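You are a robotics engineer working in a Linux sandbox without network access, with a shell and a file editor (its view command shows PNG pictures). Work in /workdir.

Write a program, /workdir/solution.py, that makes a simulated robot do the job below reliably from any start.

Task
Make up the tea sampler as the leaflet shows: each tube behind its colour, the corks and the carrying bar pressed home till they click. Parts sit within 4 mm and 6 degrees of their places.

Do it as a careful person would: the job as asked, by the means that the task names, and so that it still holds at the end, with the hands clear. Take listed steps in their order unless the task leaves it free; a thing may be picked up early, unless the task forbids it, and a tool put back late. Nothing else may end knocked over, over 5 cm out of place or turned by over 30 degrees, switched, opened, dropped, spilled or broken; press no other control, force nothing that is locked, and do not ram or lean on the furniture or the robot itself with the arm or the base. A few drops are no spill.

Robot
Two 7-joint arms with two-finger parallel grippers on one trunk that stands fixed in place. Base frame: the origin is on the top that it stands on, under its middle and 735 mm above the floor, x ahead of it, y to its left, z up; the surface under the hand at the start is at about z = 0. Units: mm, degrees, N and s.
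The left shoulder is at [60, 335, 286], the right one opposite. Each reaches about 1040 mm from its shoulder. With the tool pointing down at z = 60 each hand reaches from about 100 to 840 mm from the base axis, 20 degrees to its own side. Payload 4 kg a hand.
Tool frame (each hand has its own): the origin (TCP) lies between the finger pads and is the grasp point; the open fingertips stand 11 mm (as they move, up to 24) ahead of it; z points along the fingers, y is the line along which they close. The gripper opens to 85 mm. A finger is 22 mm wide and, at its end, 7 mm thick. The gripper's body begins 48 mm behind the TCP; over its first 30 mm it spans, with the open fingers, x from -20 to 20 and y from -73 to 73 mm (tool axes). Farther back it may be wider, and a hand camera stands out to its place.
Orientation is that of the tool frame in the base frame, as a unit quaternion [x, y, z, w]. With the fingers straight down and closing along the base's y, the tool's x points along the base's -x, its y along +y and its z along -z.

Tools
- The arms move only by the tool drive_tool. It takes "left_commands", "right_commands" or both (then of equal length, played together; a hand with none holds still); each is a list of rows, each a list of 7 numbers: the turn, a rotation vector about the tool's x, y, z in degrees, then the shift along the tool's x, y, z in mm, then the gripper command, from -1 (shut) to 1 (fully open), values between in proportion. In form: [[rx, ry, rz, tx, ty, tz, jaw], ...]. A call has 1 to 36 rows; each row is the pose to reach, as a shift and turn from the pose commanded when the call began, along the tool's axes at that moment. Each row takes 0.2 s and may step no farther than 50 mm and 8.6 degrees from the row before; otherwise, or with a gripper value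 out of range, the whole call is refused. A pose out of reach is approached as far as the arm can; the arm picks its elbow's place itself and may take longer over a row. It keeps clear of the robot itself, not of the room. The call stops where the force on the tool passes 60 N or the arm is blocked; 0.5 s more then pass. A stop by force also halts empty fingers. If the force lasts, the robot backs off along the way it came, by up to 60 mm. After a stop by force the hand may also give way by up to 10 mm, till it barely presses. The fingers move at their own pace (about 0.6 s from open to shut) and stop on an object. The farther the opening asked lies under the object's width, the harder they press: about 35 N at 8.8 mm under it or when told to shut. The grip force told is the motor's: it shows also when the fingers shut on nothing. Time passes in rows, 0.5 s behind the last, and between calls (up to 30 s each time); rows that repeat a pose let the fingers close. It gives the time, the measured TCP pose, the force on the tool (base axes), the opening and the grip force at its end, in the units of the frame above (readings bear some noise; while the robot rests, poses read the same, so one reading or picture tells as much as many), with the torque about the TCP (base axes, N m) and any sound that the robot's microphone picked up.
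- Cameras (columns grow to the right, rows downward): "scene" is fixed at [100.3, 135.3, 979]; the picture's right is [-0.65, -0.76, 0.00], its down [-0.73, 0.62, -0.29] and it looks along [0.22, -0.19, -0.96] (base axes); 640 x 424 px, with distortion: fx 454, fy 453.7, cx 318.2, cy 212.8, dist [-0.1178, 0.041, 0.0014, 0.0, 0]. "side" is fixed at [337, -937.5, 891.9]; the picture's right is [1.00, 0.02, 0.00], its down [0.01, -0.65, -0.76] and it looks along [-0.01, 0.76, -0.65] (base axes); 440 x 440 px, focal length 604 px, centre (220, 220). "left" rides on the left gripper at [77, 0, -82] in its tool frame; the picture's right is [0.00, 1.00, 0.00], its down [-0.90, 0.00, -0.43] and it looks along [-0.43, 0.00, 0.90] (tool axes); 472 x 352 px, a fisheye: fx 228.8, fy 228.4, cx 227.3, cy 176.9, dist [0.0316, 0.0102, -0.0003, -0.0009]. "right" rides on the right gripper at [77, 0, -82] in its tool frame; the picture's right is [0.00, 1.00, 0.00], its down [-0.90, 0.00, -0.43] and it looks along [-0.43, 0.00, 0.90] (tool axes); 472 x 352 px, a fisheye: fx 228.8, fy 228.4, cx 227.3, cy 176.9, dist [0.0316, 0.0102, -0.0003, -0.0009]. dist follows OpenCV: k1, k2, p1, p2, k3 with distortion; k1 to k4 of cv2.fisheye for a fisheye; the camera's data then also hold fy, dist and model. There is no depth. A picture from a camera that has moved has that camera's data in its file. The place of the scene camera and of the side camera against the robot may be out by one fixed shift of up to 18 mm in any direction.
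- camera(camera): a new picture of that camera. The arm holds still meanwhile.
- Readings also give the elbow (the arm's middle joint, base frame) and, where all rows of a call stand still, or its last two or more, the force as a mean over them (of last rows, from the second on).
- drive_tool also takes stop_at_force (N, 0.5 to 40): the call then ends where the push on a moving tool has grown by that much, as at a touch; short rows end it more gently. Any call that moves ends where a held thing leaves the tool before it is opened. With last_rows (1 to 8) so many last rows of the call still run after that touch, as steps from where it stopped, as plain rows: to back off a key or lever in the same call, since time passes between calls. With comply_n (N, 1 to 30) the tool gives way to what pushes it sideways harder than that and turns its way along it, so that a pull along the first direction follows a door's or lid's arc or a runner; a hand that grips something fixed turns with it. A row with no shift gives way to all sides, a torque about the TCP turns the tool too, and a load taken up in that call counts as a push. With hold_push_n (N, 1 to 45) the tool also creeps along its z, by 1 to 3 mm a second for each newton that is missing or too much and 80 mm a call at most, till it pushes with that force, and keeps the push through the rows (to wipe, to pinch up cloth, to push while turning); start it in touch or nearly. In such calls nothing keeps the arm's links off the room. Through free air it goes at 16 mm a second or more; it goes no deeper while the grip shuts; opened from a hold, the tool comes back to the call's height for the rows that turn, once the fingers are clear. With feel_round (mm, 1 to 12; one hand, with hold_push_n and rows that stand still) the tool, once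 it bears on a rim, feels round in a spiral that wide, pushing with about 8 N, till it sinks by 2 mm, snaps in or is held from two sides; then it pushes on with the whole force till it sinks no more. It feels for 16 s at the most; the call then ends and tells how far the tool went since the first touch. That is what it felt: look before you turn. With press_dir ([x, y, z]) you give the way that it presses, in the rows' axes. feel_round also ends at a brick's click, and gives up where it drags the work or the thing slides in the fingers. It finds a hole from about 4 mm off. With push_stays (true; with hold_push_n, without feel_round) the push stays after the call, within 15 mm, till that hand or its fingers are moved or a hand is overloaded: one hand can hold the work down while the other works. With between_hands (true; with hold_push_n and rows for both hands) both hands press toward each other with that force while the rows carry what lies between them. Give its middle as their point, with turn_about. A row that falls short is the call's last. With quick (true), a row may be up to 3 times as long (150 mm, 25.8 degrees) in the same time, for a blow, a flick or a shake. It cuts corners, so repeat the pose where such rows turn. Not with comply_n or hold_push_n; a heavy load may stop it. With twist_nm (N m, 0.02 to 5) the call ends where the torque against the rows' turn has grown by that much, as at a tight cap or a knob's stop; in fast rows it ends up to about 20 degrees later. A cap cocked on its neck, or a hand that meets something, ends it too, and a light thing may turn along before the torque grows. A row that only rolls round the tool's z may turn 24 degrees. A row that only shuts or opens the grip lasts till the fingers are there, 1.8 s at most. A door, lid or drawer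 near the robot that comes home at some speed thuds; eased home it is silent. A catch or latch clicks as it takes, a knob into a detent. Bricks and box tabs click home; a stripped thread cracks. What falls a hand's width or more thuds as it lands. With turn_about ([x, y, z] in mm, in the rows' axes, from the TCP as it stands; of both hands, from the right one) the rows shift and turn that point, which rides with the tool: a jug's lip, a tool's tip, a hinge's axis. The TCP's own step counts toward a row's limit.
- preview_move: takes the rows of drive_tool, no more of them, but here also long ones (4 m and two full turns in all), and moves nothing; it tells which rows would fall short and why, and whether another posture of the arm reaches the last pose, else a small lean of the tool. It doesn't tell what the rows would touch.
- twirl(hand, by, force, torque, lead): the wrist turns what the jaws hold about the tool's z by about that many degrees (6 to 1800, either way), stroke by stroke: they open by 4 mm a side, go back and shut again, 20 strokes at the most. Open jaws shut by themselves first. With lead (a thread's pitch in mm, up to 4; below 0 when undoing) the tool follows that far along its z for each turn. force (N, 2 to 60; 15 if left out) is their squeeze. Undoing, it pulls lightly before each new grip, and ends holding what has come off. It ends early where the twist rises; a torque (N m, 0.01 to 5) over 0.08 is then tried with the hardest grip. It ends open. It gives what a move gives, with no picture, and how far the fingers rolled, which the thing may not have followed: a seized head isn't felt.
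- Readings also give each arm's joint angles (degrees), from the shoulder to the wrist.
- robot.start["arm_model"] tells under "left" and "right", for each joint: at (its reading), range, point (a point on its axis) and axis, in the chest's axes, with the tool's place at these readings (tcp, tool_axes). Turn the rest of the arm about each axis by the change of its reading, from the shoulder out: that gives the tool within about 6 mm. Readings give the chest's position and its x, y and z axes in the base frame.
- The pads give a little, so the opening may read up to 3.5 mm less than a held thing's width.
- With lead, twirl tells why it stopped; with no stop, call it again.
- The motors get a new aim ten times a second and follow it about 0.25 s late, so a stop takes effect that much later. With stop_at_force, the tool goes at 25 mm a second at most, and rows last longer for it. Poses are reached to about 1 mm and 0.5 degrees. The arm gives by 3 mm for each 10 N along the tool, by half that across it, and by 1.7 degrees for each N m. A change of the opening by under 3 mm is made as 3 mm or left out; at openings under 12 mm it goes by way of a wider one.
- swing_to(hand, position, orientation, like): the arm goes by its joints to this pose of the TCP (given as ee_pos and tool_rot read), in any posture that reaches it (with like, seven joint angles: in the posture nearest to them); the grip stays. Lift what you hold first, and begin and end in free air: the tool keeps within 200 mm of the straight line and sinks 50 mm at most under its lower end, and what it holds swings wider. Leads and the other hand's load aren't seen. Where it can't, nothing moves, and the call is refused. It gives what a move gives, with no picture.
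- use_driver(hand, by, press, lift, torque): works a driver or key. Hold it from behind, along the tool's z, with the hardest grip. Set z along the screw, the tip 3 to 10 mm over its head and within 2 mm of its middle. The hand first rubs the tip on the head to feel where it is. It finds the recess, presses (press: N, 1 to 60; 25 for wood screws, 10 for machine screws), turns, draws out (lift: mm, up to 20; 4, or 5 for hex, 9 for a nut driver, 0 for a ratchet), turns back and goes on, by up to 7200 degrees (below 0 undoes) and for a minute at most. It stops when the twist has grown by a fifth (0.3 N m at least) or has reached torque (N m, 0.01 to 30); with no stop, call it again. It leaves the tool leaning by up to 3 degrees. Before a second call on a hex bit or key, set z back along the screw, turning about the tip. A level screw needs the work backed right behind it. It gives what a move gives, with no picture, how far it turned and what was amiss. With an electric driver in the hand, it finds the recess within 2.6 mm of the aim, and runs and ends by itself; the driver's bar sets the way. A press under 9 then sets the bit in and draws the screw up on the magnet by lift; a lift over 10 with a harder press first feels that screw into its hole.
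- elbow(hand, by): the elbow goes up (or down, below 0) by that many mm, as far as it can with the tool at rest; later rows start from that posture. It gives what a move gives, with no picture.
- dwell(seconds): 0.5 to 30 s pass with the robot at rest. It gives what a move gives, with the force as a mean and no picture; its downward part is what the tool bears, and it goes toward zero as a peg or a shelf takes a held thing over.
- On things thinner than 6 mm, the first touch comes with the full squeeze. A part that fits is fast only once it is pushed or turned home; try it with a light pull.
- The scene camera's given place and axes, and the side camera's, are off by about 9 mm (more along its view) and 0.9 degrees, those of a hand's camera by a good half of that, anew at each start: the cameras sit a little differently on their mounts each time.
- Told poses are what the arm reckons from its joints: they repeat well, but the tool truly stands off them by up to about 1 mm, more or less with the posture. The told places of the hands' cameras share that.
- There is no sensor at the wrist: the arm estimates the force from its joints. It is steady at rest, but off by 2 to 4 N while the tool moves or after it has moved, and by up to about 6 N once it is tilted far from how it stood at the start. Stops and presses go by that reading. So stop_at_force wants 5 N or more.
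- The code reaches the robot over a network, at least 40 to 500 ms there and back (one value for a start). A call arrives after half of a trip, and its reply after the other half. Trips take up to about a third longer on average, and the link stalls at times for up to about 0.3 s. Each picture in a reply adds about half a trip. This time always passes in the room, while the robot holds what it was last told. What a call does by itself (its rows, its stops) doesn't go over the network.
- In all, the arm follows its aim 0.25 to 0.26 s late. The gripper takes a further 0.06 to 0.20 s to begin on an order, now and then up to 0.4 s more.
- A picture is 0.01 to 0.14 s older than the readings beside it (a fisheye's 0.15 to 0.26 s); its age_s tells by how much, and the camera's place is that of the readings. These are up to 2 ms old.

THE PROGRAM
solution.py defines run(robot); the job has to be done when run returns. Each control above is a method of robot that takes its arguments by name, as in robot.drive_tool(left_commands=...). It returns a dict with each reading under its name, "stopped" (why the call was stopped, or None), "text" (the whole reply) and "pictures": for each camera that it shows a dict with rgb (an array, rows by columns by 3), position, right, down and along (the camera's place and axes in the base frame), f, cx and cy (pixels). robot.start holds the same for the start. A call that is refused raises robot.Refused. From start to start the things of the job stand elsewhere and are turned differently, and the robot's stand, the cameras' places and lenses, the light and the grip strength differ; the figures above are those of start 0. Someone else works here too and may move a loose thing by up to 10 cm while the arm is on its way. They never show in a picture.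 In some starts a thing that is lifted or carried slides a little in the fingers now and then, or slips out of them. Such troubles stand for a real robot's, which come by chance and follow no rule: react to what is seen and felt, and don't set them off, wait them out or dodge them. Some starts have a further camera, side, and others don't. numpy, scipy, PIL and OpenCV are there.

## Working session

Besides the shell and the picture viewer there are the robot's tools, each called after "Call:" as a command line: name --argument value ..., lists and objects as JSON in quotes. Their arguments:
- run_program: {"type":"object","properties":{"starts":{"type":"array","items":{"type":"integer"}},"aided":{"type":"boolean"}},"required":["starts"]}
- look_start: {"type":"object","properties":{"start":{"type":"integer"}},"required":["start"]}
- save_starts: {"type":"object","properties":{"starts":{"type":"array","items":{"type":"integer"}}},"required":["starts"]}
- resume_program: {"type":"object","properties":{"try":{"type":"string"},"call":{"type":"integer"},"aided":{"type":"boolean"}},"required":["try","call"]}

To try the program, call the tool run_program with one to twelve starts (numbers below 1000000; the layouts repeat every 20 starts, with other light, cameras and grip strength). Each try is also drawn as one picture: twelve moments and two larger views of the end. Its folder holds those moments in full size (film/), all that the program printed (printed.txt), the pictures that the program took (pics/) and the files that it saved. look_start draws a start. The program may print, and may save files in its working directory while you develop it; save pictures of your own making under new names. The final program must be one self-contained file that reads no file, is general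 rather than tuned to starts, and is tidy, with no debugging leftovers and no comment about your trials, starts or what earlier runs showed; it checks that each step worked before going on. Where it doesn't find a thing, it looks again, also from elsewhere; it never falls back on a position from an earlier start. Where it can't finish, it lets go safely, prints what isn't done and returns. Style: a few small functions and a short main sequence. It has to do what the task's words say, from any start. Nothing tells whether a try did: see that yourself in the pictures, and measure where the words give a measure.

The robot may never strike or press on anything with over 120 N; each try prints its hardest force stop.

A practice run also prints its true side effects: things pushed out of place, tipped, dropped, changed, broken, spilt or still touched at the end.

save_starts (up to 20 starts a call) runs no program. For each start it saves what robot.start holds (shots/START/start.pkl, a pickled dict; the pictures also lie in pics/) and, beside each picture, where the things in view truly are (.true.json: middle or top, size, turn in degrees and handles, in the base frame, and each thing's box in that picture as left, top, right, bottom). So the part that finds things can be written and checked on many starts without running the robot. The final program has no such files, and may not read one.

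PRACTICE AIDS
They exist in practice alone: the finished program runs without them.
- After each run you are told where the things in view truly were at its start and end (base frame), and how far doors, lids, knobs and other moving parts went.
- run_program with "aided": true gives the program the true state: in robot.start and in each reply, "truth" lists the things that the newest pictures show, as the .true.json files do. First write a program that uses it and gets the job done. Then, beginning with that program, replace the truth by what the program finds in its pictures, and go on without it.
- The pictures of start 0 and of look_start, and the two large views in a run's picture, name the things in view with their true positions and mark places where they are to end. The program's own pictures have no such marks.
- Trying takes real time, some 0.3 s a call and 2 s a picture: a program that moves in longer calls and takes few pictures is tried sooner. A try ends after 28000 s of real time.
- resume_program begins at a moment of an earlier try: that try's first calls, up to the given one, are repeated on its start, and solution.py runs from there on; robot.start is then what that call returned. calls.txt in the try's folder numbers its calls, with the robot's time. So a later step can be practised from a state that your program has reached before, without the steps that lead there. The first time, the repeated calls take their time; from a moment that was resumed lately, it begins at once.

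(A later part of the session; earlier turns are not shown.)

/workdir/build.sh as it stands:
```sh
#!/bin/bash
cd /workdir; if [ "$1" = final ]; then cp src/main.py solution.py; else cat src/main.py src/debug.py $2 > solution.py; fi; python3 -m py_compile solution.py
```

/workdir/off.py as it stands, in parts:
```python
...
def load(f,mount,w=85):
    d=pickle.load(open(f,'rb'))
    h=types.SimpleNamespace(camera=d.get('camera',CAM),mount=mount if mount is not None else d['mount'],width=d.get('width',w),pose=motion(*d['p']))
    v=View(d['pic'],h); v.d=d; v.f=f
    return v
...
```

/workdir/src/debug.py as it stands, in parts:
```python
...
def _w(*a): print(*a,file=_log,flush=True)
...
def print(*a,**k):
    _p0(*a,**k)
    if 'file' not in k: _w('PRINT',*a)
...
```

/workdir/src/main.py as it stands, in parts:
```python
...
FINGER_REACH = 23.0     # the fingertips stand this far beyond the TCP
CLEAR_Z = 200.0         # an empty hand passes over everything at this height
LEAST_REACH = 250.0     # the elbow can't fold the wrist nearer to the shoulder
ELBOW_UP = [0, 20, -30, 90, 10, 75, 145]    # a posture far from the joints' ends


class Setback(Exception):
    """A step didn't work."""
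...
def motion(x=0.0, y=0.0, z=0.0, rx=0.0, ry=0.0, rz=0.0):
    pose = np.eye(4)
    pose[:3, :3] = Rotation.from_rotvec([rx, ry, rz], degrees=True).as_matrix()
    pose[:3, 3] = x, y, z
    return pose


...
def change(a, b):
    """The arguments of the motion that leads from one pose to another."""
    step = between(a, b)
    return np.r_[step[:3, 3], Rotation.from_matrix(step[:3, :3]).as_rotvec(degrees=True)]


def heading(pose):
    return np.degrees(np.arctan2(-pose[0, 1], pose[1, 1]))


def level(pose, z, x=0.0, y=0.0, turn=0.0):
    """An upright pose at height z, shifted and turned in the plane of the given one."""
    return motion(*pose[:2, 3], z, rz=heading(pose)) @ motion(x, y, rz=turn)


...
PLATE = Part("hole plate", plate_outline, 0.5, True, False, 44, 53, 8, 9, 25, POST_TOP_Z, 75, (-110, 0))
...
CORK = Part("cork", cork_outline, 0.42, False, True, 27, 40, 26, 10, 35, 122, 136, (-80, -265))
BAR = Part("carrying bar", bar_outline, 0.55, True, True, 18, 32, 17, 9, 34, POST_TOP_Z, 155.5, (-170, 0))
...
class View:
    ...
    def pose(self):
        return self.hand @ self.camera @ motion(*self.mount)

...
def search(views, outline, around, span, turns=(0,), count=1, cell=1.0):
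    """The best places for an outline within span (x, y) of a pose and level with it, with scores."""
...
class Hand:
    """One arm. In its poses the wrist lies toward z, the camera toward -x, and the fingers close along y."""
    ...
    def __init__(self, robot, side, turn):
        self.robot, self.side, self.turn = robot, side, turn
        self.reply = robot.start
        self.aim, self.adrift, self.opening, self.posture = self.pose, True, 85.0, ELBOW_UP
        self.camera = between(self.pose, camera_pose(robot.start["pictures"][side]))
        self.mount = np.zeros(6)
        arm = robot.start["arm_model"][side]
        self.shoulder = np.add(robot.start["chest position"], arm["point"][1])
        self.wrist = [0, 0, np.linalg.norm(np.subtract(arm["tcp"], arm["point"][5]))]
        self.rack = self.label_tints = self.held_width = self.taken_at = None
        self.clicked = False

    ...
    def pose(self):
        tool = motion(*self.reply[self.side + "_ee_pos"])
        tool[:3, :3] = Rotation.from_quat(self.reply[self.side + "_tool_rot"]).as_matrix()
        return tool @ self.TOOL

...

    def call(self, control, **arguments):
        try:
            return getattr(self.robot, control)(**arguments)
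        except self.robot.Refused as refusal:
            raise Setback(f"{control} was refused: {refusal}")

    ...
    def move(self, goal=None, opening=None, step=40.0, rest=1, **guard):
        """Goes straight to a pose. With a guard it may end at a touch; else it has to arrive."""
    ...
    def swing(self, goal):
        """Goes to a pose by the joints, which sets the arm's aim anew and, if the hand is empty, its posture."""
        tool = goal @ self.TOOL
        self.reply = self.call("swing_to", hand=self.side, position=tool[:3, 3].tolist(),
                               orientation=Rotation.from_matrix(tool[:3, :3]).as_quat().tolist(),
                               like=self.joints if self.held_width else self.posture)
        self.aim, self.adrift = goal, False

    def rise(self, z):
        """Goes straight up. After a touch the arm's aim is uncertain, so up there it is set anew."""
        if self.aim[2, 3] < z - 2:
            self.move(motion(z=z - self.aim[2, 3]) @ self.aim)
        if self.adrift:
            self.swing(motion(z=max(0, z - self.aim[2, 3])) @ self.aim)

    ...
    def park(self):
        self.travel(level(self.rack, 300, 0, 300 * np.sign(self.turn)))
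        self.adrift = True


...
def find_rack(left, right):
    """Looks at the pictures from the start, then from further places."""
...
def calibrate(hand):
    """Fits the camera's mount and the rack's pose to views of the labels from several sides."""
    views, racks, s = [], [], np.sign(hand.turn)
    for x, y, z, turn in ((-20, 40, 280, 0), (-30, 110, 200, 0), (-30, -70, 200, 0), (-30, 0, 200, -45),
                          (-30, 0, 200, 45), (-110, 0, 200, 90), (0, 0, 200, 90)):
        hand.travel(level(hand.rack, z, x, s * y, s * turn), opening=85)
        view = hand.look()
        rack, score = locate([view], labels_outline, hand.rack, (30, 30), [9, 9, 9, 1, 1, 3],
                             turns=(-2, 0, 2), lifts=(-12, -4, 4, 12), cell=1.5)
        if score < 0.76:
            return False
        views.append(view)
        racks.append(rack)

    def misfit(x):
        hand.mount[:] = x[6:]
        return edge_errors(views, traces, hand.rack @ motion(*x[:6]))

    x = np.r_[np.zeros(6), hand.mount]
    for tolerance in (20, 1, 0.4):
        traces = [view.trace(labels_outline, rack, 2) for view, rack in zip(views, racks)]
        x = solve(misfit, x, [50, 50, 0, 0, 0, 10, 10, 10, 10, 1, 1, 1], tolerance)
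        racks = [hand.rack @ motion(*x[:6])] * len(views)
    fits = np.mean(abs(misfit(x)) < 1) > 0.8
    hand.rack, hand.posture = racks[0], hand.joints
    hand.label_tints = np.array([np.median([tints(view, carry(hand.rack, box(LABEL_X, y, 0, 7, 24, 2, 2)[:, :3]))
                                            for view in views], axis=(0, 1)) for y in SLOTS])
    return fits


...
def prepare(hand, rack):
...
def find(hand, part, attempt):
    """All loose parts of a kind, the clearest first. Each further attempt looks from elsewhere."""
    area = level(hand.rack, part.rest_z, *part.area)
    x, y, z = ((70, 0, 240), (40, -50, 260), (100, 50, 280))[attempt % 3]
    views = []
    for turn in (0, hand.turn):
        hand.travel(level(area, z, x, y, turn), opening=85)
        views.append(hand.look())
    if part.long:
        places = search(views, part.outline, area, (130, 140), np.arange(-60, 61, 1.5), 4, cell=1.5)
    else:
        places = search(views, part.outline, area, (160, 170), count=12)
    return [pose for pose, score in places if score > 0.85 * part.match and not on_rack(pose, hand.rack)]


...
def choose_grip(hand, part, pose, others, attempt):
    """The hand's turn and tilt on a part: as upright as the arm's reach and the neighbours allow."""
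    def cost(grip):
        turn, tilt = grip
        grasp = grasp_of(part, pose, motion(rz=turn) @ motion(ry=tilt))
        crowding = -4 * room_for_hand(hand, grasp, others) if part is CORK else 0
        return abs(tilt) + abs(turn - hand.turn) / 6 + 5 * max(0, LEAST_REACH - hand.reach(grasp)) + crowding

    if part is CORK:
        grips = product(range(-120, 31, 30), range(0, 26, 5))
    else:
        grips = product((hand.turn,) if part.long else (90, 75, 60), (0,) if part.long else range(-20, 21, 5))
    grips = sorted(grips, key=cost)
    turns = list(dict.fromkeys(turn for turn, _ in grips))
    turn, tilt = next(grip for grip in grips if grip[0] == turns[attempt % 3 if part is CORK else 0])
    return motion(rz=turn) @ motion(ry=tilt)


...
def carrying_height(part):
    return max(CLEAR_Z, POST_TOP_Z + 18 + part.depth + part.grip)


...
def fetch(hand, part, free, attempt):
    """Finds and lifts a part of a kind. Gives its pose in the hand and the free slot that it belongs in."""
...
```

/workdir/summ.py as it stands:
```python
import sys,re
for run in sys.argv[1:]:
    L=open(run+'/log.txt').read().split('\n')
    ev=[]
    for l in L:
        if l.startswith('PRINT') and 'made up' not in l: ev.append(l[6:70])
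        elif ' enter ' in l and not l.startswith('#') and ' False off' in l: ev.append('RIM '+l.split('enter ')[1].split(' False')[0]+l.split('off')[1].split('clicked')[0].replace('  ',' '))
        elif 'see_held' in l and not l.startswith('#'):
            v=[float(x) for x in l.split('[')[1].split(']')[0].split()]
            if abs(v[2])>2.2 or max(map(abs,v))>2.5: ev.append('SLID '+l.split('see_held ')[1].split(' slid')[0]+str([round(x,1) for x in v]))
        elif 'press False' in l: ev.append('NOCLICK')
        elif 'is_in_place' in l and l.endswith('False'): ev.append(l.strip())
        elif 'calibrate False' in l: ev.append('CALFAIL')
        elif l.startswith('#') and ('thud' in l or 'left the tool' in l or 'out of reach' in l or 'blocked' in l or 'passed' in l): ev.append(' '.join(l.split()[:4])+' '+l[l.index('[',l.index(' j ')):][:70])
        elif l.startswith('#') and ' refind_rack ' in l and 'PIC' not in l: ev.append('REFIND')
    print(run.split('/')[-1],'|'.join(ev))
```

```bash
cd /workdir && python3 summ.py runs/020_*; tail -14 runs/020_start28/log.txt | cut -c1-330
```

```text
020_start12 cork: none is in sight|RIM cork [-0.17 0.36 1.01] |SLID carrying bar[-1.0, 0.0, -7.4, 1.1, -0.0, -0.2]
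020_start13 RIM cork [ 0.65 1.16 -1.89] |RIM cork [ 0.77 0.35 -1.62] |RIM cork [ 0.41 0.76 -2.81] |SLID cork[-0.5, 0.0, 2.3, -0.0, -0.0, -0.0]|RIM cork [0.4 0.2 0.39] |SLID cork[0.4, -0.0, -2.8, -0.0, 0.0, 0.0]|RIM cork [ 0.43 0.32 -2.7 ] |RIM cork [ 0.37 0.7 -2.48] |cork: it doesn't go in|is_in_place cork 86.0 False|SLID carrying bar[-0.4, -0.0, -2.3, -0.4, -0.0, 0.0]
020_start14 RIM cork [0.97 0.58 0.65] |RIM cork [0.03 0.76 2.16] |RIM cork [0.53 0.25 0.91] |SLID carrying bar[0.1, -0.0, -2.9, -0.4, 0.0, 0.1]
020_start15 cork: the fingers missed it
020_start18 SLID cork[-0.6, 0.0, 2.4, 0.0, -0.0, 0.0]|RIM cork [0.44 0.62 1.73] |SLID carrying bar[-0.1, -0.0, -4.1, 1.3, -0.0, 0.0]
020_start19 RIM cork [0.08 0.32 0.51] |SLID carrying bar[-0.1, 0.0, -6.9, 0.3, 0.0, -0.1]
020_start21 SLID cork[0.3, -0.0, 3.0, 0.0, -0.0, -0.0]
020_start23 SLID cork[-0.2, 0.0, -11.4, -0.0, 0.0, 0.0]|SLID carrying bar[1.3, 0.0, -5.5, -2.5, -0.0, -0.4]
020_start25 cork: none is in sight|SLID carrying bar[1.1, -0.0, -4.6, -1.7, -0.0, -0.3]
020_start28 #183 280.6 l park ['the left upper arm leant on something, up to 48 N', 'hardest press o|Stopped (stopped in row 14 (left hand): the arm was blocked (upp
020_start37 SLID carrying bar[0.6, -0.0, -8.0, -3.8, -0.0, 0.0]
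020_start7 RIM cork [ 0.36 0.18 -0.26] 
#178 272.7 l fit_one   [371.1, 89.4, 122.8] F [-0.8, -1.0, 0.3] w 41.6 0.1 el [302 357 629] j -4 36 -50 112 25 44 63 
#179 273.8 l is_in_place   [370.8, 89.6, 200.2] F [-0.7, -0.8, -0.6] w 41.6 0.0 el [257 373 655] j -10 29 -57 105 18 57 67 
#180 275.5 l is_in_place swing_to  [371.3, 89.5, 200.3] F [-2.2, 0.8, -1.5] w 41.6 0.1 el [317 422 607] j -18 41 -77 105 35 64 50 
#181 277.3 l is_in_place   [371.1, 89.4, 199.9] F [-0.3, 0.7, 0.1] w 41.6 0.0 el [276 357 646] j -5 32 -63 104 32 64 20 
#182 PIC 046_l_is_in_place
    look_at_rack rack [371.05  46.01  -0.04] share 0.91
    locate tube_outline [370.45  89.61 122.     0.     0.    -0.04] score 0.56 d [-0.62  0.6   0.    0.    0.   -0.  ] TRUE yellow tea tube d [-0.55  0.61  0.  ] yaw -90.0 tilt 0
    slot_by_colour 43.0 [0.73 1.41 0.65 0.14 0.64]
    is_in_place tube 43.0 True
#183 280.6 l park   [370.6, 319.7, 290.9] F [-0.3, 0.2, -0.3] w 41.6 0.0 el [211 590 581] j -57 46 -110 106 43 93 112 ['the left upper arm leant on something, up to 48 N', 'hardest press of base, trunk or arm so far: 37 N', 'stops so far: 1', 'stopped in row 14 (left hand): the arm was blocked (upper arm on something outside); t
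PRINT Stopped (stopped in row 14 (left hand): the arm was blocked (upper arm on something outside); the commanded pose is now the measured one). Not done: cork, carrying bar.
#184 281.9 l run   [371.5, 319.2, 299.8] F [0.0, 0.4, -0.4] w 41.6 0.0 el [210 587 583] j -57 46 -111 105 42 94 113 ['the left upper arm leant on something, up to 10 N', 'hardest press of base, trunk or arm so far: 37 N', 'stops so far: 1']
#185 282.6 l run swing_to  [371.5, 319.2, 299.7] F [0.0, 0.3, -0.5] w 41.6 0.0 el [210 587 584] j -57 46 -111 105 42 94 113 ['hardest press of base, trunk or arm so far: 37 N', 'stops so far: 1']
#186 285.9 r run swing_to  [368.3, -253.7, 300.1] F [0.6, -2.0, -0.4] w 56.4 0.1 el [ 244 -543  598] j -46 43 -107 104 40 91 114 ['hardest press of base, trunk or arm so far: 37 N', 'stops so far: 1']
```

View /workdir/runs/020_start28/film.png

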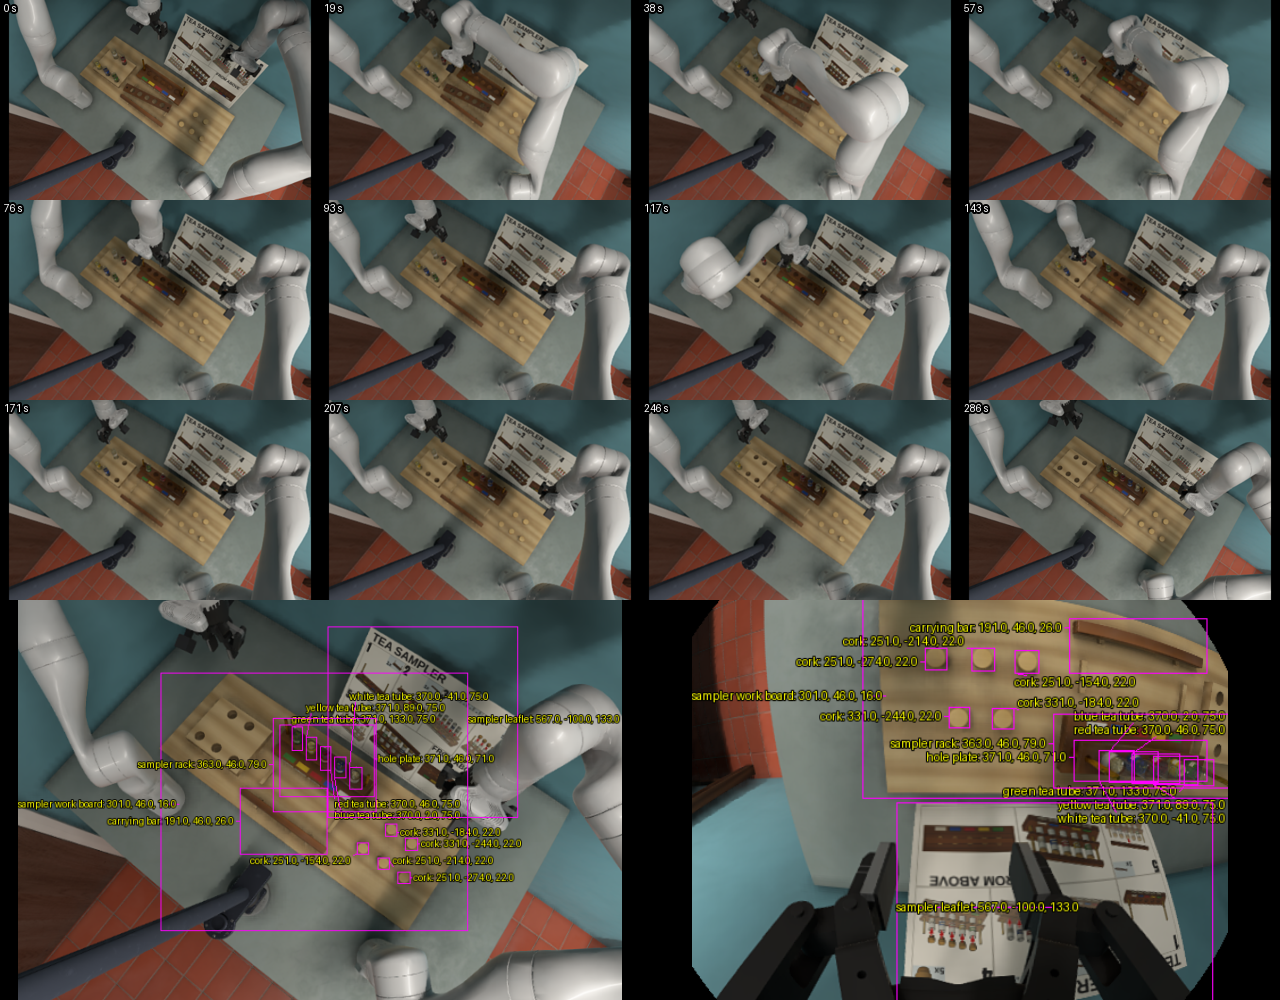

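```bash
cd /workdir && cat > elb.py <<'E'
import sys,re
for run in sys.argv[1:]:
    out={}
    rack=None
    for l in open(run+'/log.txt'):
        m=re.match(r'#(\d+) \S+ ([lr]) (\w+) .*? el \[\s*(-?\d+)\s+(-?\d+)\s+(-?\d+)\] j ([-\d ]+)',l)
        if m:
            y=abs(int(m[5])); k=(m[2],m[3])
            if y>out.get(k,(0,))[0]: out[k]=(y,m[1],m[7].split()[2])
        m=re.search(r'calibrate True rack \[\s*(\S+)\s+(\S+)',l)
        if m: rack=(round(float(m[1])),round(float(m[2])))
    for s in 'lr':
        top=sorted([(v,k[1]) for k,v in out.items() if k[0]==s],reverse=True)[:3]
        print(run.split('/')[-1] if s=='l' else '   ',rack if s=='l' else '',s,' '.join(f'{n}:{v[0]}(#{v[1]},j3 {v[2]})' for v,n in top),end=' | ' if s=='l' else '\n')
E
python3 elb.py runs/020_* runs/019_*; grep -E '^#[0-9]+ \S+ l ' runs/020_start28/log.txt | sed -E 's/F \[[^]]*\] //; s/\{[^}]*\}//' | cut -c1-130 | head -42
```

```text
020_start12 (421, -4) l park:389(#180,j3 -48) find:362(#84,j3 -33) calibrate:362(#45,j3 -33) |      r find:564(#181,j3 -103) inspect:450(#186,j3 -90) line_up:441(#197,j3 -70)
020_start13 (421, -4) l park:432(#183,j3 -67) find:373(#135,j3 -39) calibrate:362(#48,j3 -30) |      r is_in_place:594(#357,j3 73) find:564(#184,j3 -103) run:520(#3,j3 -94)
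020_start14 (421, -54) l park:369(#183,j3 -41) find:352(#87,j3 -34) calibrate:351(#48,j3 -28) |      r find:599(#184,j3 -107) run:498(#3,j3 -88) inspect:492(#189,j3 -79)
020_start15 (421, -4) l find:359(#111,j3 -31) park:356(#183,j3 -26) calibrate:355(#48,j3 -27) |      r find:543(#184,j3 80) run:455(#3,j3 -75) line_up:438(#196,j3 87)
020_start18 (421, -5) l park:389(#179,j3 -49) find:373(#83,j3 -40) calibrate:360(#44,j3 -28) |      r find:544(#180,j3 79) line_up:437(#192,j3 87) pick:387(#191,j3 123)
020_start19 (421, -54) l park:400(#184,j3 -58) find:362(#88,j3 -40) calibrate:352(#49,j3 -30) |      r find:592(#185,j3 73) run:511(#3,j3 71) inspect:475(#190,j3 100)
020_start21 (421, 46) l find:415(#135,j3 -55) pick:402(#143,j3 -27) inspect:396(#140,j3 -30) |      r find:525(#184,j3 -98) line_up:415(#196,j3 -67) inspect:415(#189,j3 -66)
020_start23 (421, -4) l park:389(#183,j3 -49) find:359(#135,j3 -31) calibrate:356(#48,j3 -27) |      r find:564(#184,j3 -103) inspect:451(#189,j3 -72) line_up:448(#196,j3 -72)
020_start25 (421, 45) l find:411(#135,j3 -53) pick:398(#143,j3 -26) inspect:392(#140,j3 -29) |      r find:525(#184,j3 -98) line_up:414(#196,j3 -67) inspect:412(#189,j3 -66)
020_start28 (371, 46) l park:590(#183,j3 -110) run:587(#184,j3 -111) calibrate:585(#48,j3 -108) |      r run:543(#186,j3 -107) park:357(#47,j3 -52) find_rack:344(#6,j3 -50)
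020_start37 (421, -54) l park:400(#179,j3 -58) find:352(#83,j3 -35) calibrate:351(#44,j3 -30) |      r find:608(#180,j3 -110) run:580(#3,j3 -102) park:539(#338,j3 -91)
020_start7 (422, -4) l park:432(#180,j3 -67) calibrate:370(#45,j3 -33) find:362(#132,j3 -33) |      r find:564(#181,j3 -103) run:472(#3,j3 -79) line_up:451(#193,j3 -73)
019_start16 (420, -103) l find:354(#83,j3 -44) calibrate:346(#44,j3 -30) line_up:340(#142,j3 -16) |      r find:631(#180,j3 -110) run:553(#2,j3 74) inspect:544(#186,j3 -67)
019_start17 (420, -54) l run:351(#99,j3 -29) park:340(#8,j3 -20) find_rack:331(#5,j3 -28) |      r run:532(#4,j3 -78) calibrate:413(#11,j3 -68) find_rack:392(#6,j3 -82)
019_start2 (421, -4) l park:432(#179,j3 -67) find:373(#131,j3 -40) calibrate:356(#44,j3 -28) |      r find:563(#180,j3 -102) inspect:451(#185,j3 -90) line_up:442(#192,j3 -89)
019_start4 (421, -4) l find:396(#156,j3 -51) pick:367(#164,j3 -25) calibrate:358(#45,j3 -28) |      r find:564(#181,j3 -103) run:500(#3,j3 -89) line_up:444(#193,j3 -72)
019_start6 (421, -54) l park:399(#183,j3 -58) find:353(#87,j3 -35) calibrate:351(#48,j3 -29) |      r find:607(#184,j3 -110) run:552(#3,j3 75) inspect:483(#189,j3 -94)
019_start9 (371, 46) l park:550(#180,j3 -101) find:431(#132,j3 -75) pick:414(#140,j3 -30) |      r find:544(#181,j3 69) line_up:423(#193,j3 97) inspect:404(#186,j3 102)
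#1 1.2 l run   [432.0, 157.1, 360.5] w 85.2 0.0 el [194 362 684] j -10 20 -51 80 15 87 140 
#2 2.5 l run swing_to  [432.2, 156.8, 360.1] w 85.2 0.2 el [182 346 688] j -4 18 -41 80 11 86 144 
#5 7.3 l find_rack   [330.1, 130.2, 360.4] w 85.2 0.0 el [ 98 340 705] j -4 6 -44 92 4 84 139 
#8 13.6 l park   [368.1, 347.3, 299.9] w 85.2 0.1 el [ 70 381 704] j -68 8 -71 105 8 72 175 
#48 73.5 l calibrate swing_to  [368.4, 347.7, 300.2] w 85.2 0.0 el [161 585 605] j -66 41 -108 105 39 90 132 
#49 75.7 l calibrate   [349.4, 85.7, 280.3] w 85.2 0.0 el [275 387 643] j -12 33 -82 97 33 80 105 
#51 77.3 l calibrate   [340.0, 156.5, 200.3] w 85.2 0.1 el [269 436 635] j -24 35 -83 115 38 66 106 
#53 79.3 l calibrate   [339.0, -24.0, 199.8] w 85.2 0.1 el [337 278 599] j 13 43 -68 93 41 73 92 
#55 81.8 l calibrate   [339.8, 46.1, 200.3] w 85.2 0.1 el [359 352 581] j -2 46 -83 103 47 76 133 
#57 85.2 l calibrate   [340.0, 46.4, 199.9] w 85.2 0.1 el [274 320 648] j 5 31 -60 103 30 63 60 
#59 87.4 l calibrate   [259.4, 46.4, 200.3] w 85.2 0.3 el [197 302 683] j 15 20 -51 112 19 56 15 
#61 89.0 l calibrate   [370.3, 46.0, 199.9] w 85.2 0.0 el [259 301 656] j 10 29 -46 99 23 62 26 
#63 92.6 l find   [360.8, 306.0, 239.8] w 85.2 0.0 el [157 525 646] j -60 32 -94 114 34 71 134 
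#65 96.0 l find   [361.3, 306.0, 239.8] w 85.2 0.0 el [103 405 698] j -54 13 -68 114 13 62 70 
#67 98.0 l inspect   [240.7, 253.2, 199.4] w 39.6 0.0 el [-14 248 692] j -53 -14 -66 133 -10 55 84 
#68 99.4 l inspect   [241.0, 253.1, 144.7] w 39.6 0.0 el [ 34 208 688] j -84 -16 -96 139 -17 42 91 
#70 100.5 l pick   [240.4, 245.4, 130.4] w 39.6 0.0 el [ 45 189 682] j -89 -19 -102 140 -22 40 94 
#71 102.5 l pick   [240.8, 245.6, 104.8] w 39.6 0.1 el [ 73 165 673] j -99 -22 -111 143 -29 34 102 
#72 103.7 l pick   [240.8, 245.6, 104.8] w 24.8 36.7 el [ 73 165 673] j -99 -22 -111 143 -29 34 102 
#73 104.9 l pick   [240.6, 245.9, 134.5] w 24.8 36.9 el [ 41 193 684] j -88 -18 -100 140 -20 40 93 
#74 106.6 l line_up   [240.9, 245.9, 262.9] w 24.8 36.7 el [-56 222 676] j -46 -21 -53 123 -13 71 89 
#75 108.6 l line_up   [371.4, 131.5, 262.1] w 24.8 36.3 el [ 69 124 653] j -96 -28 -105 99 -23 76 86 
#76 109.8 l line_up   [370.8, 132.3, 199.6] w 24.8 36.3 el [ 85  98 636] j -100 -33 -109 106 -28 67 90 
#78 110.9 l enter   [370.9, 132.2, 199.9] w 24.8 37.0 el [ 85  98 636] j -100 -33 -109 106 -28 67 90 
#79 112.7 l enter   [370.5, 131.9, 179.4] w 24.8 36.9 el [ 91  89 629] j -101 -34 -110 108 -30 64 92 
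#80 117.1 l enter   [370.5, 131.9, 165.9] w 24.8 36.7 el [ 96  83 625] j -102 -36 -112 109 -32 62 93 
#81 120.3 l insert   [370.9, 132.4, 122.9] w 24.8 36.7 el [115  64 607] j -105 -39 -116 112 -37 56 96 ['stopped in row 13 (left ha
#82 121.9 l fit_one   [370.9, 132.3, 122.8] w 41.6 0.0 el [115  64 607] j -105 -39 -116 112 -37 56 96 
#83 123.1 l is_in_place   [370.5, 131.8, 200.1] w 41.6 0.0 el [ 84  97 635] j -99 -33 -108 106 -29 67 90 
#84 128.3 l is_in_place swing_to  [370.2, 131.6, 200.2] w 41.6 0.1 el [226 330 673] j 2 24 -46 106 23 62 32 
#85 129.4 l is_in_place   [370.8, 131.8, 200.2] w 41.6 0.1 el [215 347 677] j -4 22 -48 109 20 58 37 
#87 132.7 l find   [360.8, 305.6, 240.2] w 85.2 0.1 el [131 481 672] j -61 24 -86 114 26 66 144 
#89 136.0 l find   [361.3, 306.0, 240.0] w 85.2 0.1 el [ 99 388 701] j -49 10 -60 114 10 61 74 
#91 137.5 l inspect   [339.6, 276.3, 199.8] w 39.6 0.0 el [115 390 699] j -42 12 -59 122 13 53 65 
#92 138.7 l inspect   [339.7, 276.2, 145.2] w 39.6 0.0 el [169 408 685] j -32 19 -52 128 23 42 54 
#94 139.8 l pick   [340.8, 276.0, 131.0] w 39.6 0.1 el [185 409 680] j -29 21 -50 129 26 40 51 
#95 141.8 l pick   [341.7, 276.4, 104.7] w 39.6 0.1 el [213 408 670] j -25 25 -45 131 31 35 46 
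#96 143.2 l pick   [341.8, 276.4, 104.9] w 24.8 36.7 el [213 408 670] j -25 25 -45 131 31 35 46 
#97 144.4 l pick   [341.7, 276.4, 134.9] w 24.8 36.3 el [181 409 681] j -30 21 -50 128 25 40 52 
#98 146.0 l line_up   [341.5, 276.0, 262.6] w 24.8 36.2 el [ 67 353 706] j -51 4 -63 114 4 65 76 
#99 148.0 l line_up   [371.0, 45.8, 263.2] w 24.8 36.4 el [250 324 661] j 4 28 -57 92 24 73 25 
#100 149.2 l line_up   [371.1, 46.6, 200.2] w 24.8 36.9 el [274 313 648] j 7 31 -53 100 28 63 21 
```

```bash
cd /workdir && cat runs/020_*/log.txt runs/019_*/log.txt | grep choose_grip | awk '{print $3,$5}' | sort | uniq -c; n=$(grep -n 'enter cork False' runs/020_start13/log.txt | head -1 | cut -d: -f1); sed -n "$((n-26)),$((n+32))p" runs/020_start13/log.txt | sed -E 's/ el \[[^]]*\] j [-0-9 ]+//' | cut -c1-190
```

```text
      2 -120 -0
      2 -30 10
      1 -30 15
      4 -30 5
      2 -60 -0
      1 -60 10
      7 -60 5
    111 -90 -0
      1 -90 5
      2 60 10
     79 90 -0
      2 90 -20
      2 90 -5
#290 425.1 r find   [409.0, -269.1, 240.3] F [-0.8, -0.3, 0.7] w 85.1 0.0
#291 PIC 069_r_find
    search (281,-326):0.68 (246,-124):0.32 (383,-132):0.32 (295,-309):0.26 (422,-103):0.25 (430,-127):0.24 (302,-143):0.24 (305,-99):0.24 (280,-111):0.23 (468,-125):0.22 (498,-158):0.21 (412
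    choose_grip turn -60 tilt 10 reach 262
#292 427.2 r inspect   [273.5, -314.1, 199.9] F [1.0, -0.5, 0.0] w 39.7 0.0
#293 428.6 r inspect   [273.8, -314.0, 84.6] F [0.7, -0.3, 2.1] w 39.7 0.0
#294 PIC 070_r_inspect
    locate cork_outline [ 280.57 -326.58   35.      0.      0.     -0.28] score 0.52 d [ 0.01 -0.14  0.    0.    0.   -0.  ] TRUE cork d [-1.43 -0.58  0.  ] yaw 99.0 tilt 0
#295 429.9 r pick   [280.8, -326.7, 70.1] F [-0.1, 0.3, 2.0] w 39.7 0.1
#296 431.9 r pick  {'stop_at_force': 8} [280.4, -326.5, 44.9] F [-1.1, 1.7, 1.1] w 39.7 0.0
#297 433.2 r pick   [280.4, -326.5, 44.9] F [-1.1, 1.7, 1.2] w 26.9 34.9
#298 434.6 r pick   [280.5, -326.7, 74.6] F [-0.3, 0.4, -0.1] w 26.9 35.0
    pick cork held [ 1.89  0.   -9.72 -7.9  -7.92 89.95]
#299 436.1 r line_up   [280.8, -326.5, 202.8] F [0.6, 1.0, 1.2] w 26.9 34.5
#300 439.1 r line_up   [420.8, 82.4, 202.2] F [-0.9, -0.1, 0.7] w 26.9 35.1
#301 440.1 r line_up   [420.6, 81.9, 198.9] F [-0.8, 0.1, 0.8] w 26.9 34.6
#302 PIC 071_r_line_up
    look_at_rack rack [420.11  -3.84  -0.2 ] share 0.96
    locate cork_outline [419.95  81.76 188.11   0.1    0.2   -0.22] score 0.15 d [-0.61  0.   -0.89 -0.   -0.    0.  ] TRUE cork d [-1.05 -1.24 -2.89] yaw 67.0 tilt 3
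    see_held cork slid [-0.61 -0.   -0.89 -0.    0.    0.  ]
#303 441.2 r enter   [420.6, 81.9, 199.2] F [-0.6, 0.2, 0.8] w 26.9 34.8
       err [-0.43 -0.42 -0.7 ] [-0.17 -0.01 -0.01]
#304 443.4 r enter  {'stop_at_force': 8} [421.2, 82.4, 167.1] F [0.4, 0.1, 2.4] w 26.9 34.6
       err [ 0.17  0.08 -0.69] [-0.25  0.07 -0.02]
#305 447.9 r enter  {'stop_at_force': 5} [421.7, 83.4, 156.9] F [0.2, -0.7, 1.5] w 26.9 34.9['stopped in row 19 (right hand): touch']
       err [0.67 1.08 3.11] [-0.09  0.39 -0.  ]
    enter cork False off [ 0.65  1.16 -1.89] clicked False
#306 449.1 r line_up   [422.0, 83.3, 202.5] F [-1.2, -1.1, 0.1] w 26.9 34.1
#307 449.9 r line_up swing_to  [422.0, 83.4, 202.4] F [-1.2, -1.2, 0.2] w 26.9 34.6
#308 450.9 r line_up   [421.1, 82.5, 202.2] F [-1.1, -0.6, 0.3] w 26.9 35.0
#309 451.8 r line_up   [421.2, 82.1, 200.1] F [-0.8, -0.1, 1.4] w 26.9 35.3
#310 PIC 072_r_line_up
    look_at_rack rack [420.67  -4.34  -0.11] share 0.98
    locate cork_outline [420.47  81.92 189.79  -0.15   0.07  -0.18] score 0.25 d [-0.11 -0.    0.47  0.   -0.   -0.  ] TRUE cork d [-0.53 -1.08 -2.21] yaw 67.0 tilt 4
    see_held cork slid [-0.11 -0.    0.47  0.    0.    0.  ]
#311 452.9 r enter   [421.9, 80.5, 200.3] F [-0.5, -0.1, 0.9] w 26.9 34.3
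       err [ 0.34  0.19 -0.49] [ 0.01 -0.17 -0.09]
#312 455.1 r enter  {'stop_at_force': 8} [421.6, 80.1, 167.0] F [-0.8, -1.3, 2.5] w 26.9 34.7
       err [ 0.04 -0.21 -0.32] [ 0.01 -0.17 -0.09]
#313 459.4 r enter  {'stop_at_force': 5} [422.3, 80.7, 156.7] F [-1.7, 0.8, 3.8] w 26.9 34.6['stopped in row 19 (right hand): touch']
       err [0.74 0.39 3.38] [ 0.16 -0.17  0.09]
    enter cork False off [ 0.77  0.35 -1.62] clicked False
#314 460.6 r line_up   [422.2, 80.4, 202.6] F [-0.2, 0.8, 0.5] w 26.9 34.8
#315 461.3 r line_up swing_to  [422.2, 80.5, 203.0] F [-0.6, 0.7, 0.7] w 26.9 35.2
#316 462.3 r line_up   [421.4, 82.1, 203.0] F [-0.6, -0.6, 1.4] w 26.9 35.1
#317 463.2 r line_up   [421.3, 82.0, 200.7] F [0.3, 0.2, -0.2] w 26.9 35.1
#318 PIC 073_r_line_up
    look_at_rack rack [420.05  -4.42  -0.16] share 1.00
    locate cork_outline [420.5   81.83 188.59  -0.09  -0.17  -0.2 ] score 0.32 d [-0.11 -0.   -1.79  0.    0.   -0.  ] TRUE cork d [-1.5  -2.17 -3.41] yaw 65.0 tilt 3
    see_held cork slid [-0.11 -0.   -1.79  0.   -0.   -0.  ]
#319 464.3 r enter   [421.3, 83.2, 200.4] F [-0.9, -0.7, 1.4] w 26.9 34.8
       err [ 0.17 -0.03  0.08] [ 0.07 -0.09  0.13]
#320 466.5 r enter  {'stop_at_force': 8} [421.1, 83.1, 168.7] F [1.2, -0.7, 2.4] w 26.9 34.5
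       err [-0.03 -0.13 -0.41] [ 0.07 -0.09  0.13]
#321 470.8 r enter  {'stop_at_force': 5} [421.5, 84.0, 157.3] F [0.4, 1.1, 5.5] w 26.9 35.2
       err [0.37 0.77 2.19] [ 0.15 -0.01  0.14]
    enter cork False off [ 0.41  0.76 -2.81] clicked False
#322 472.0 r line_up   [421.2, 83.3, 202.9] F [-0.8, -0.2, -0.2] w 26.9 34.5
#323 473.0 r line_up   [421.1, 81.8, 202.9] F [0.0, -0.1, 0.3] w 26.9 35.4
```

```bash
cd /workdir && grep -l "left the tool" runs/*/log.txt runs/*/printed.txt 2>/dev/null; grep -B7 "left the tool" runs/013_start9/log.txt | sed -E 's/ el \[[^]]*\] j [-0-9 ]+//' | cut -c1-200; grep -c "pick cork" runs/013_start9/log.txt; grep -n "pick cork\|left the tool" runs/013_start9/log.txt | cut -c1-60; python3 - <<'E'
import pickle,numpy as np
np.set_printoptions(precision=2,suppress=True)
s=pickle.load(open('/workdir/shots/0/start.pkl','rb'))
for k,v in s['arm_model']['left'].items(): print(k,np.array(v) if k!='x' else v)
E
```

```text
runs/013_start9/log.txt
runs/019_start17/log.txt
runs/008_start5/printed.txt
runs/008_start8/printed.txt
    locate cork_outline [370.92 -39.04 190.36   0.02  -0.03  -0.07] score 0.43 d [-0.06  0.    0.46  0.   -0.   -0.  ] TRUE cork d [-0.08  0.96  0.36] yaw -89.0 tilt 1
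    see_held cork slid [-0.06  0.    0.46  0.   -0.    0.  ]
#283 379.1 r lower   [371.0, -39.1, 199.7] F [0.6, 0.1, -0.2] w 26.9 31.8
#284 380.1 r lower   [371.9, -34.3, 173.1] F [0.4, 4.4, 10.8] w 26.9 31.7
PRINT cork: the right arm fell short
#285 381.1 r put_back   [371.1, -39.8, 197.1] F [1.3, -0.2, -0.5] w 26.9 32.0
#286 381.9 r put_back swing_to  [370.9, -39.6, 203.2] F [0.7, 0.5, -0.1] w 26.9 31.7
#287 383.6 r put_back   [251.3, -156.0, 203.0] F [0.7, -0.2, -0.4] w 0.0 26.1['heard: thud', 'stopped in row 6 (right hand): the held thing left the tool; the commanded pose is now the measured one']
4
277:    pick cork held [  0.06   0.   -10.5   -0.13  -0.13  
337:    pick cork held [-0.18  0.   -9.8   0.21  0.19 89.93]
379:    pick cork held [  0.56   0.   -10.     0.12  -0.03  
421:    pick cork held [-0.06  0.   -9.8   0.13 -0.13 90.12]
434:#287 383.6 r put_back   [251.3, -156.0, 203.0] F [0.7, -
at [ -3.97  23.32 -45.02  88.75  16.86  74.9  136.92]
range [[-175.  175.]
 [-126.  126.]
 [-175.  175.]
 [   2.  145.]
 [-175.  175.]
 [-117.  117.]
 [-175.  175.]]
point [[  60.   330.  -128.3]
 [  59.6  335.4    0. ]
 [ 142.3  347.5  193.2]
 [ 221.5  348.5  388.2]
 [ 364.7  206.1  335.9]
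 [ 439.2  136.1  308.4]
 [ 439.2  135.9  140.9]]
axis [[ 0.    0.   -1.  ]
 [-0.07  1.    0.  ]
 [ 0.39  0.03  0.92]
 [ 0.6   0.75 -0.28]
 [ 0.7  -0.66 -0.26]
 [ 0.68  0.73  0.  ]
 [ 0.   -0.   -1.  ]]
slides [False False False False False False False]
tcp [439.3 135.8  -1.1]
tool_axes [[-1.  0. -0.]
 [ 0.  1. -0.]
 [ 0. -0. -1.]]
```

```bash
cd /workdir && cp src/main.py src/main_v1.py && python3 - <<'E'
s=open('src/main.py').read()
def rep(a,b):
    global s
    assert s.count(a)==1,a
    s=s.replace(a,b)
rep("""ELBOW_UP = [0, 20, -30, 90, 10, 75, 145]    # a posture far from the joints' ends
""","")
rep("""CLEAR_Z = 200.0         # an empty hand passes over everything at this height
""","""CLEAR_Z = 200.0         # an empty hand passes over everything at this height
SWING_Z = 240.0         # and at this one it may also sink, as when the arm changes its posture
""")
rep("""        self.aim, self.adrift, self.opening, self.posture = self.pose, True, 85.0, ELBOW_UP
""","""        self.aim, self.adrift, self.opening = self.pose, True, 85.0
""")
rep("""    def call(self, control""","""    def elbow_up(self, pose):
        \"\"\"Rough joint angles for a pose that keep the elbow away from the robot's surroundings.\"\"\"
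        x, y = pose[:2, 3] - self.shoulder[:2]
        outward, turn = np.sign(self.turn) * np.array([np.degrees(np.arctan2(y, x)), heading(pose)])
        return [-15 - outward, 20, -20, 100, 10, 65, 170 + outward - turn]

    def call(self, control""")
rep("like=self.joints if self.held_width else self.posture)","like=self.joints if self.held_width else self.elbow_up(goal))")
rep("""        if self.aim[2, 3] < z - 2:
            self.move(motion(z=z - self.aim[2, 3]) @ self.aim)
""","""        if self.adrift and not self.held_width:
            z = max(z, SWING_Z)
        if self.aim[2, 3] < z - 2:
            self.move(motion(z=z - self.aim[2, 3]) @ self.aim)
""")
rep("level(self.rack, 300, 0, 300 * np.sign(self.turn))","level(self.rack, 300, 0, 280 * np.sign(self.turn), self.turn)")
rep("    hand.rack, hand.posture = racks[0], hand.joints\n","    hand.rack = racks[0]\n")
rep("for turn in (0, hand.turn):","for turn in (hand.turn / 2, hand.turn):")
rep("range(-120, 31, 30)","range(-150, 1, 30)")
open('src/main.py','w').write(s)
E
cat > drop.py <<'E'


# injected drops
import random as _rd
_plan={}
def _arm(robot,kinds):
    _rd.seed(int(robot.start['pictures']['right']['rgb'].sum()))
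    for k in kinds: _plan[k]=_rd.uniform(0.05,1.0)
_p1=pick
def pick(hand,part,pose,grip):
    held=_p1(hand,part,pose,grip)
    if part.name in _plan:
        u=_plan.pop(part.name); top=motion(z=carrying_height(part)-hand.aim[2,3])@hand.aim
        goal=level(hand.rack,0)@motion(-130 if part is PLATE else 0,0,top[2,3]-part.grip)@np.linalg.inv(held)
        if u<0.7: a,b,u=hand.aim,top,u/0.7
        else: hand.move(top); a,b,u=top,goal,(u-0.7)/0.3*0.7
        way=np.roll(change(a@hand.TOOL,b@hand.TOOL),3); n=int(np.ceil(max(4,np.linalg.norm(way[:3])/7.5,np.linalg.norm(way[3:])/30)))
        k0=int(u*n)
        rows=[[*(way*min(1,k/n)).tolist(),-1 if k<=k0 else (part.width+5)/42.5-1] for k in range(1,n+4)]
        hand.reply=hand.call('drive_tool',**{hand.side+'_commands':rows}); hand.aim=hand.pose; hand.adrift=True
        print('INJECTED',part.name,'row',k0,'of',n,'rise' if b is top else 'travel')
        hand.held_width=None; hand.opening=0
        hand.move(opening=0,rest=4)
        raise Setback('it slipped from the fingers')
    return held
E
cat > x1.py <<'E'
def run(robot):
    _pk.dump(dict(robot.start),open('start.pkl','wb'))
    left, right = Hand(robot, "left", 90), Hand(robot, "right", -90)
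    _arm(robot,[])
    left.rise(360); right.rise(360)
    left.rack = right.rack = find_rack(left, right); left.park(); prepare(right,right.rack)
    for part in (CORK,CORK,CORK,BAR,PLATE):
        _plan[part.name]=_rd.uniform(0.05,1.0)
        try: fetch(right,part,[0],0)
        except Setback as e: pass
    right.park(); r=robot.camera(camera='scene')
    for t in r['truth']:
        if t['name'] in('cork','hole plate','carrying bar','sampler rack'): _w('END',t['name'],t['centre'],t['foot_top_z'],t['yaw'],t['tilt'])
E
cat drop.py x1.py > x.py; ./build.sh dev x.py; python3 -c "
import json;print(json.load(open('/workdir/shots/0/pics/'+sorted(f for f in __import__('os').listdir('/workdir/shots/0/pics') if f.endswith('true.json'))[0]))[:2] if 1 else 0)" 2>&1 | cut -c1-900
```

```text
Traceback (most recent call last):
  File "<string>", line 2, in <module>
    import json;print(json.load(open('/workdir/shots/0/pics/'+sorted(f for f in __import__('os').listdir('/workdir/shots/0/pics') if f.endswith('true.json'))[0]))[:2] if 1 else 0)
                      ~~~~~~~~~~~~~~~~~~~~~~~~~~~~~~~~~~~~~~~~~~~~~~~~~~~~~~~~~~~~~~~~~~~~~~~~~~~~~~~~~~~~~~~~~~~~~~~~~~~~~~~~~~~~~~~~~~~~~~~~~~~~~~~~~~~~~~~~~~~~^^^^
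KeyError: slice(None, 2, None)
```

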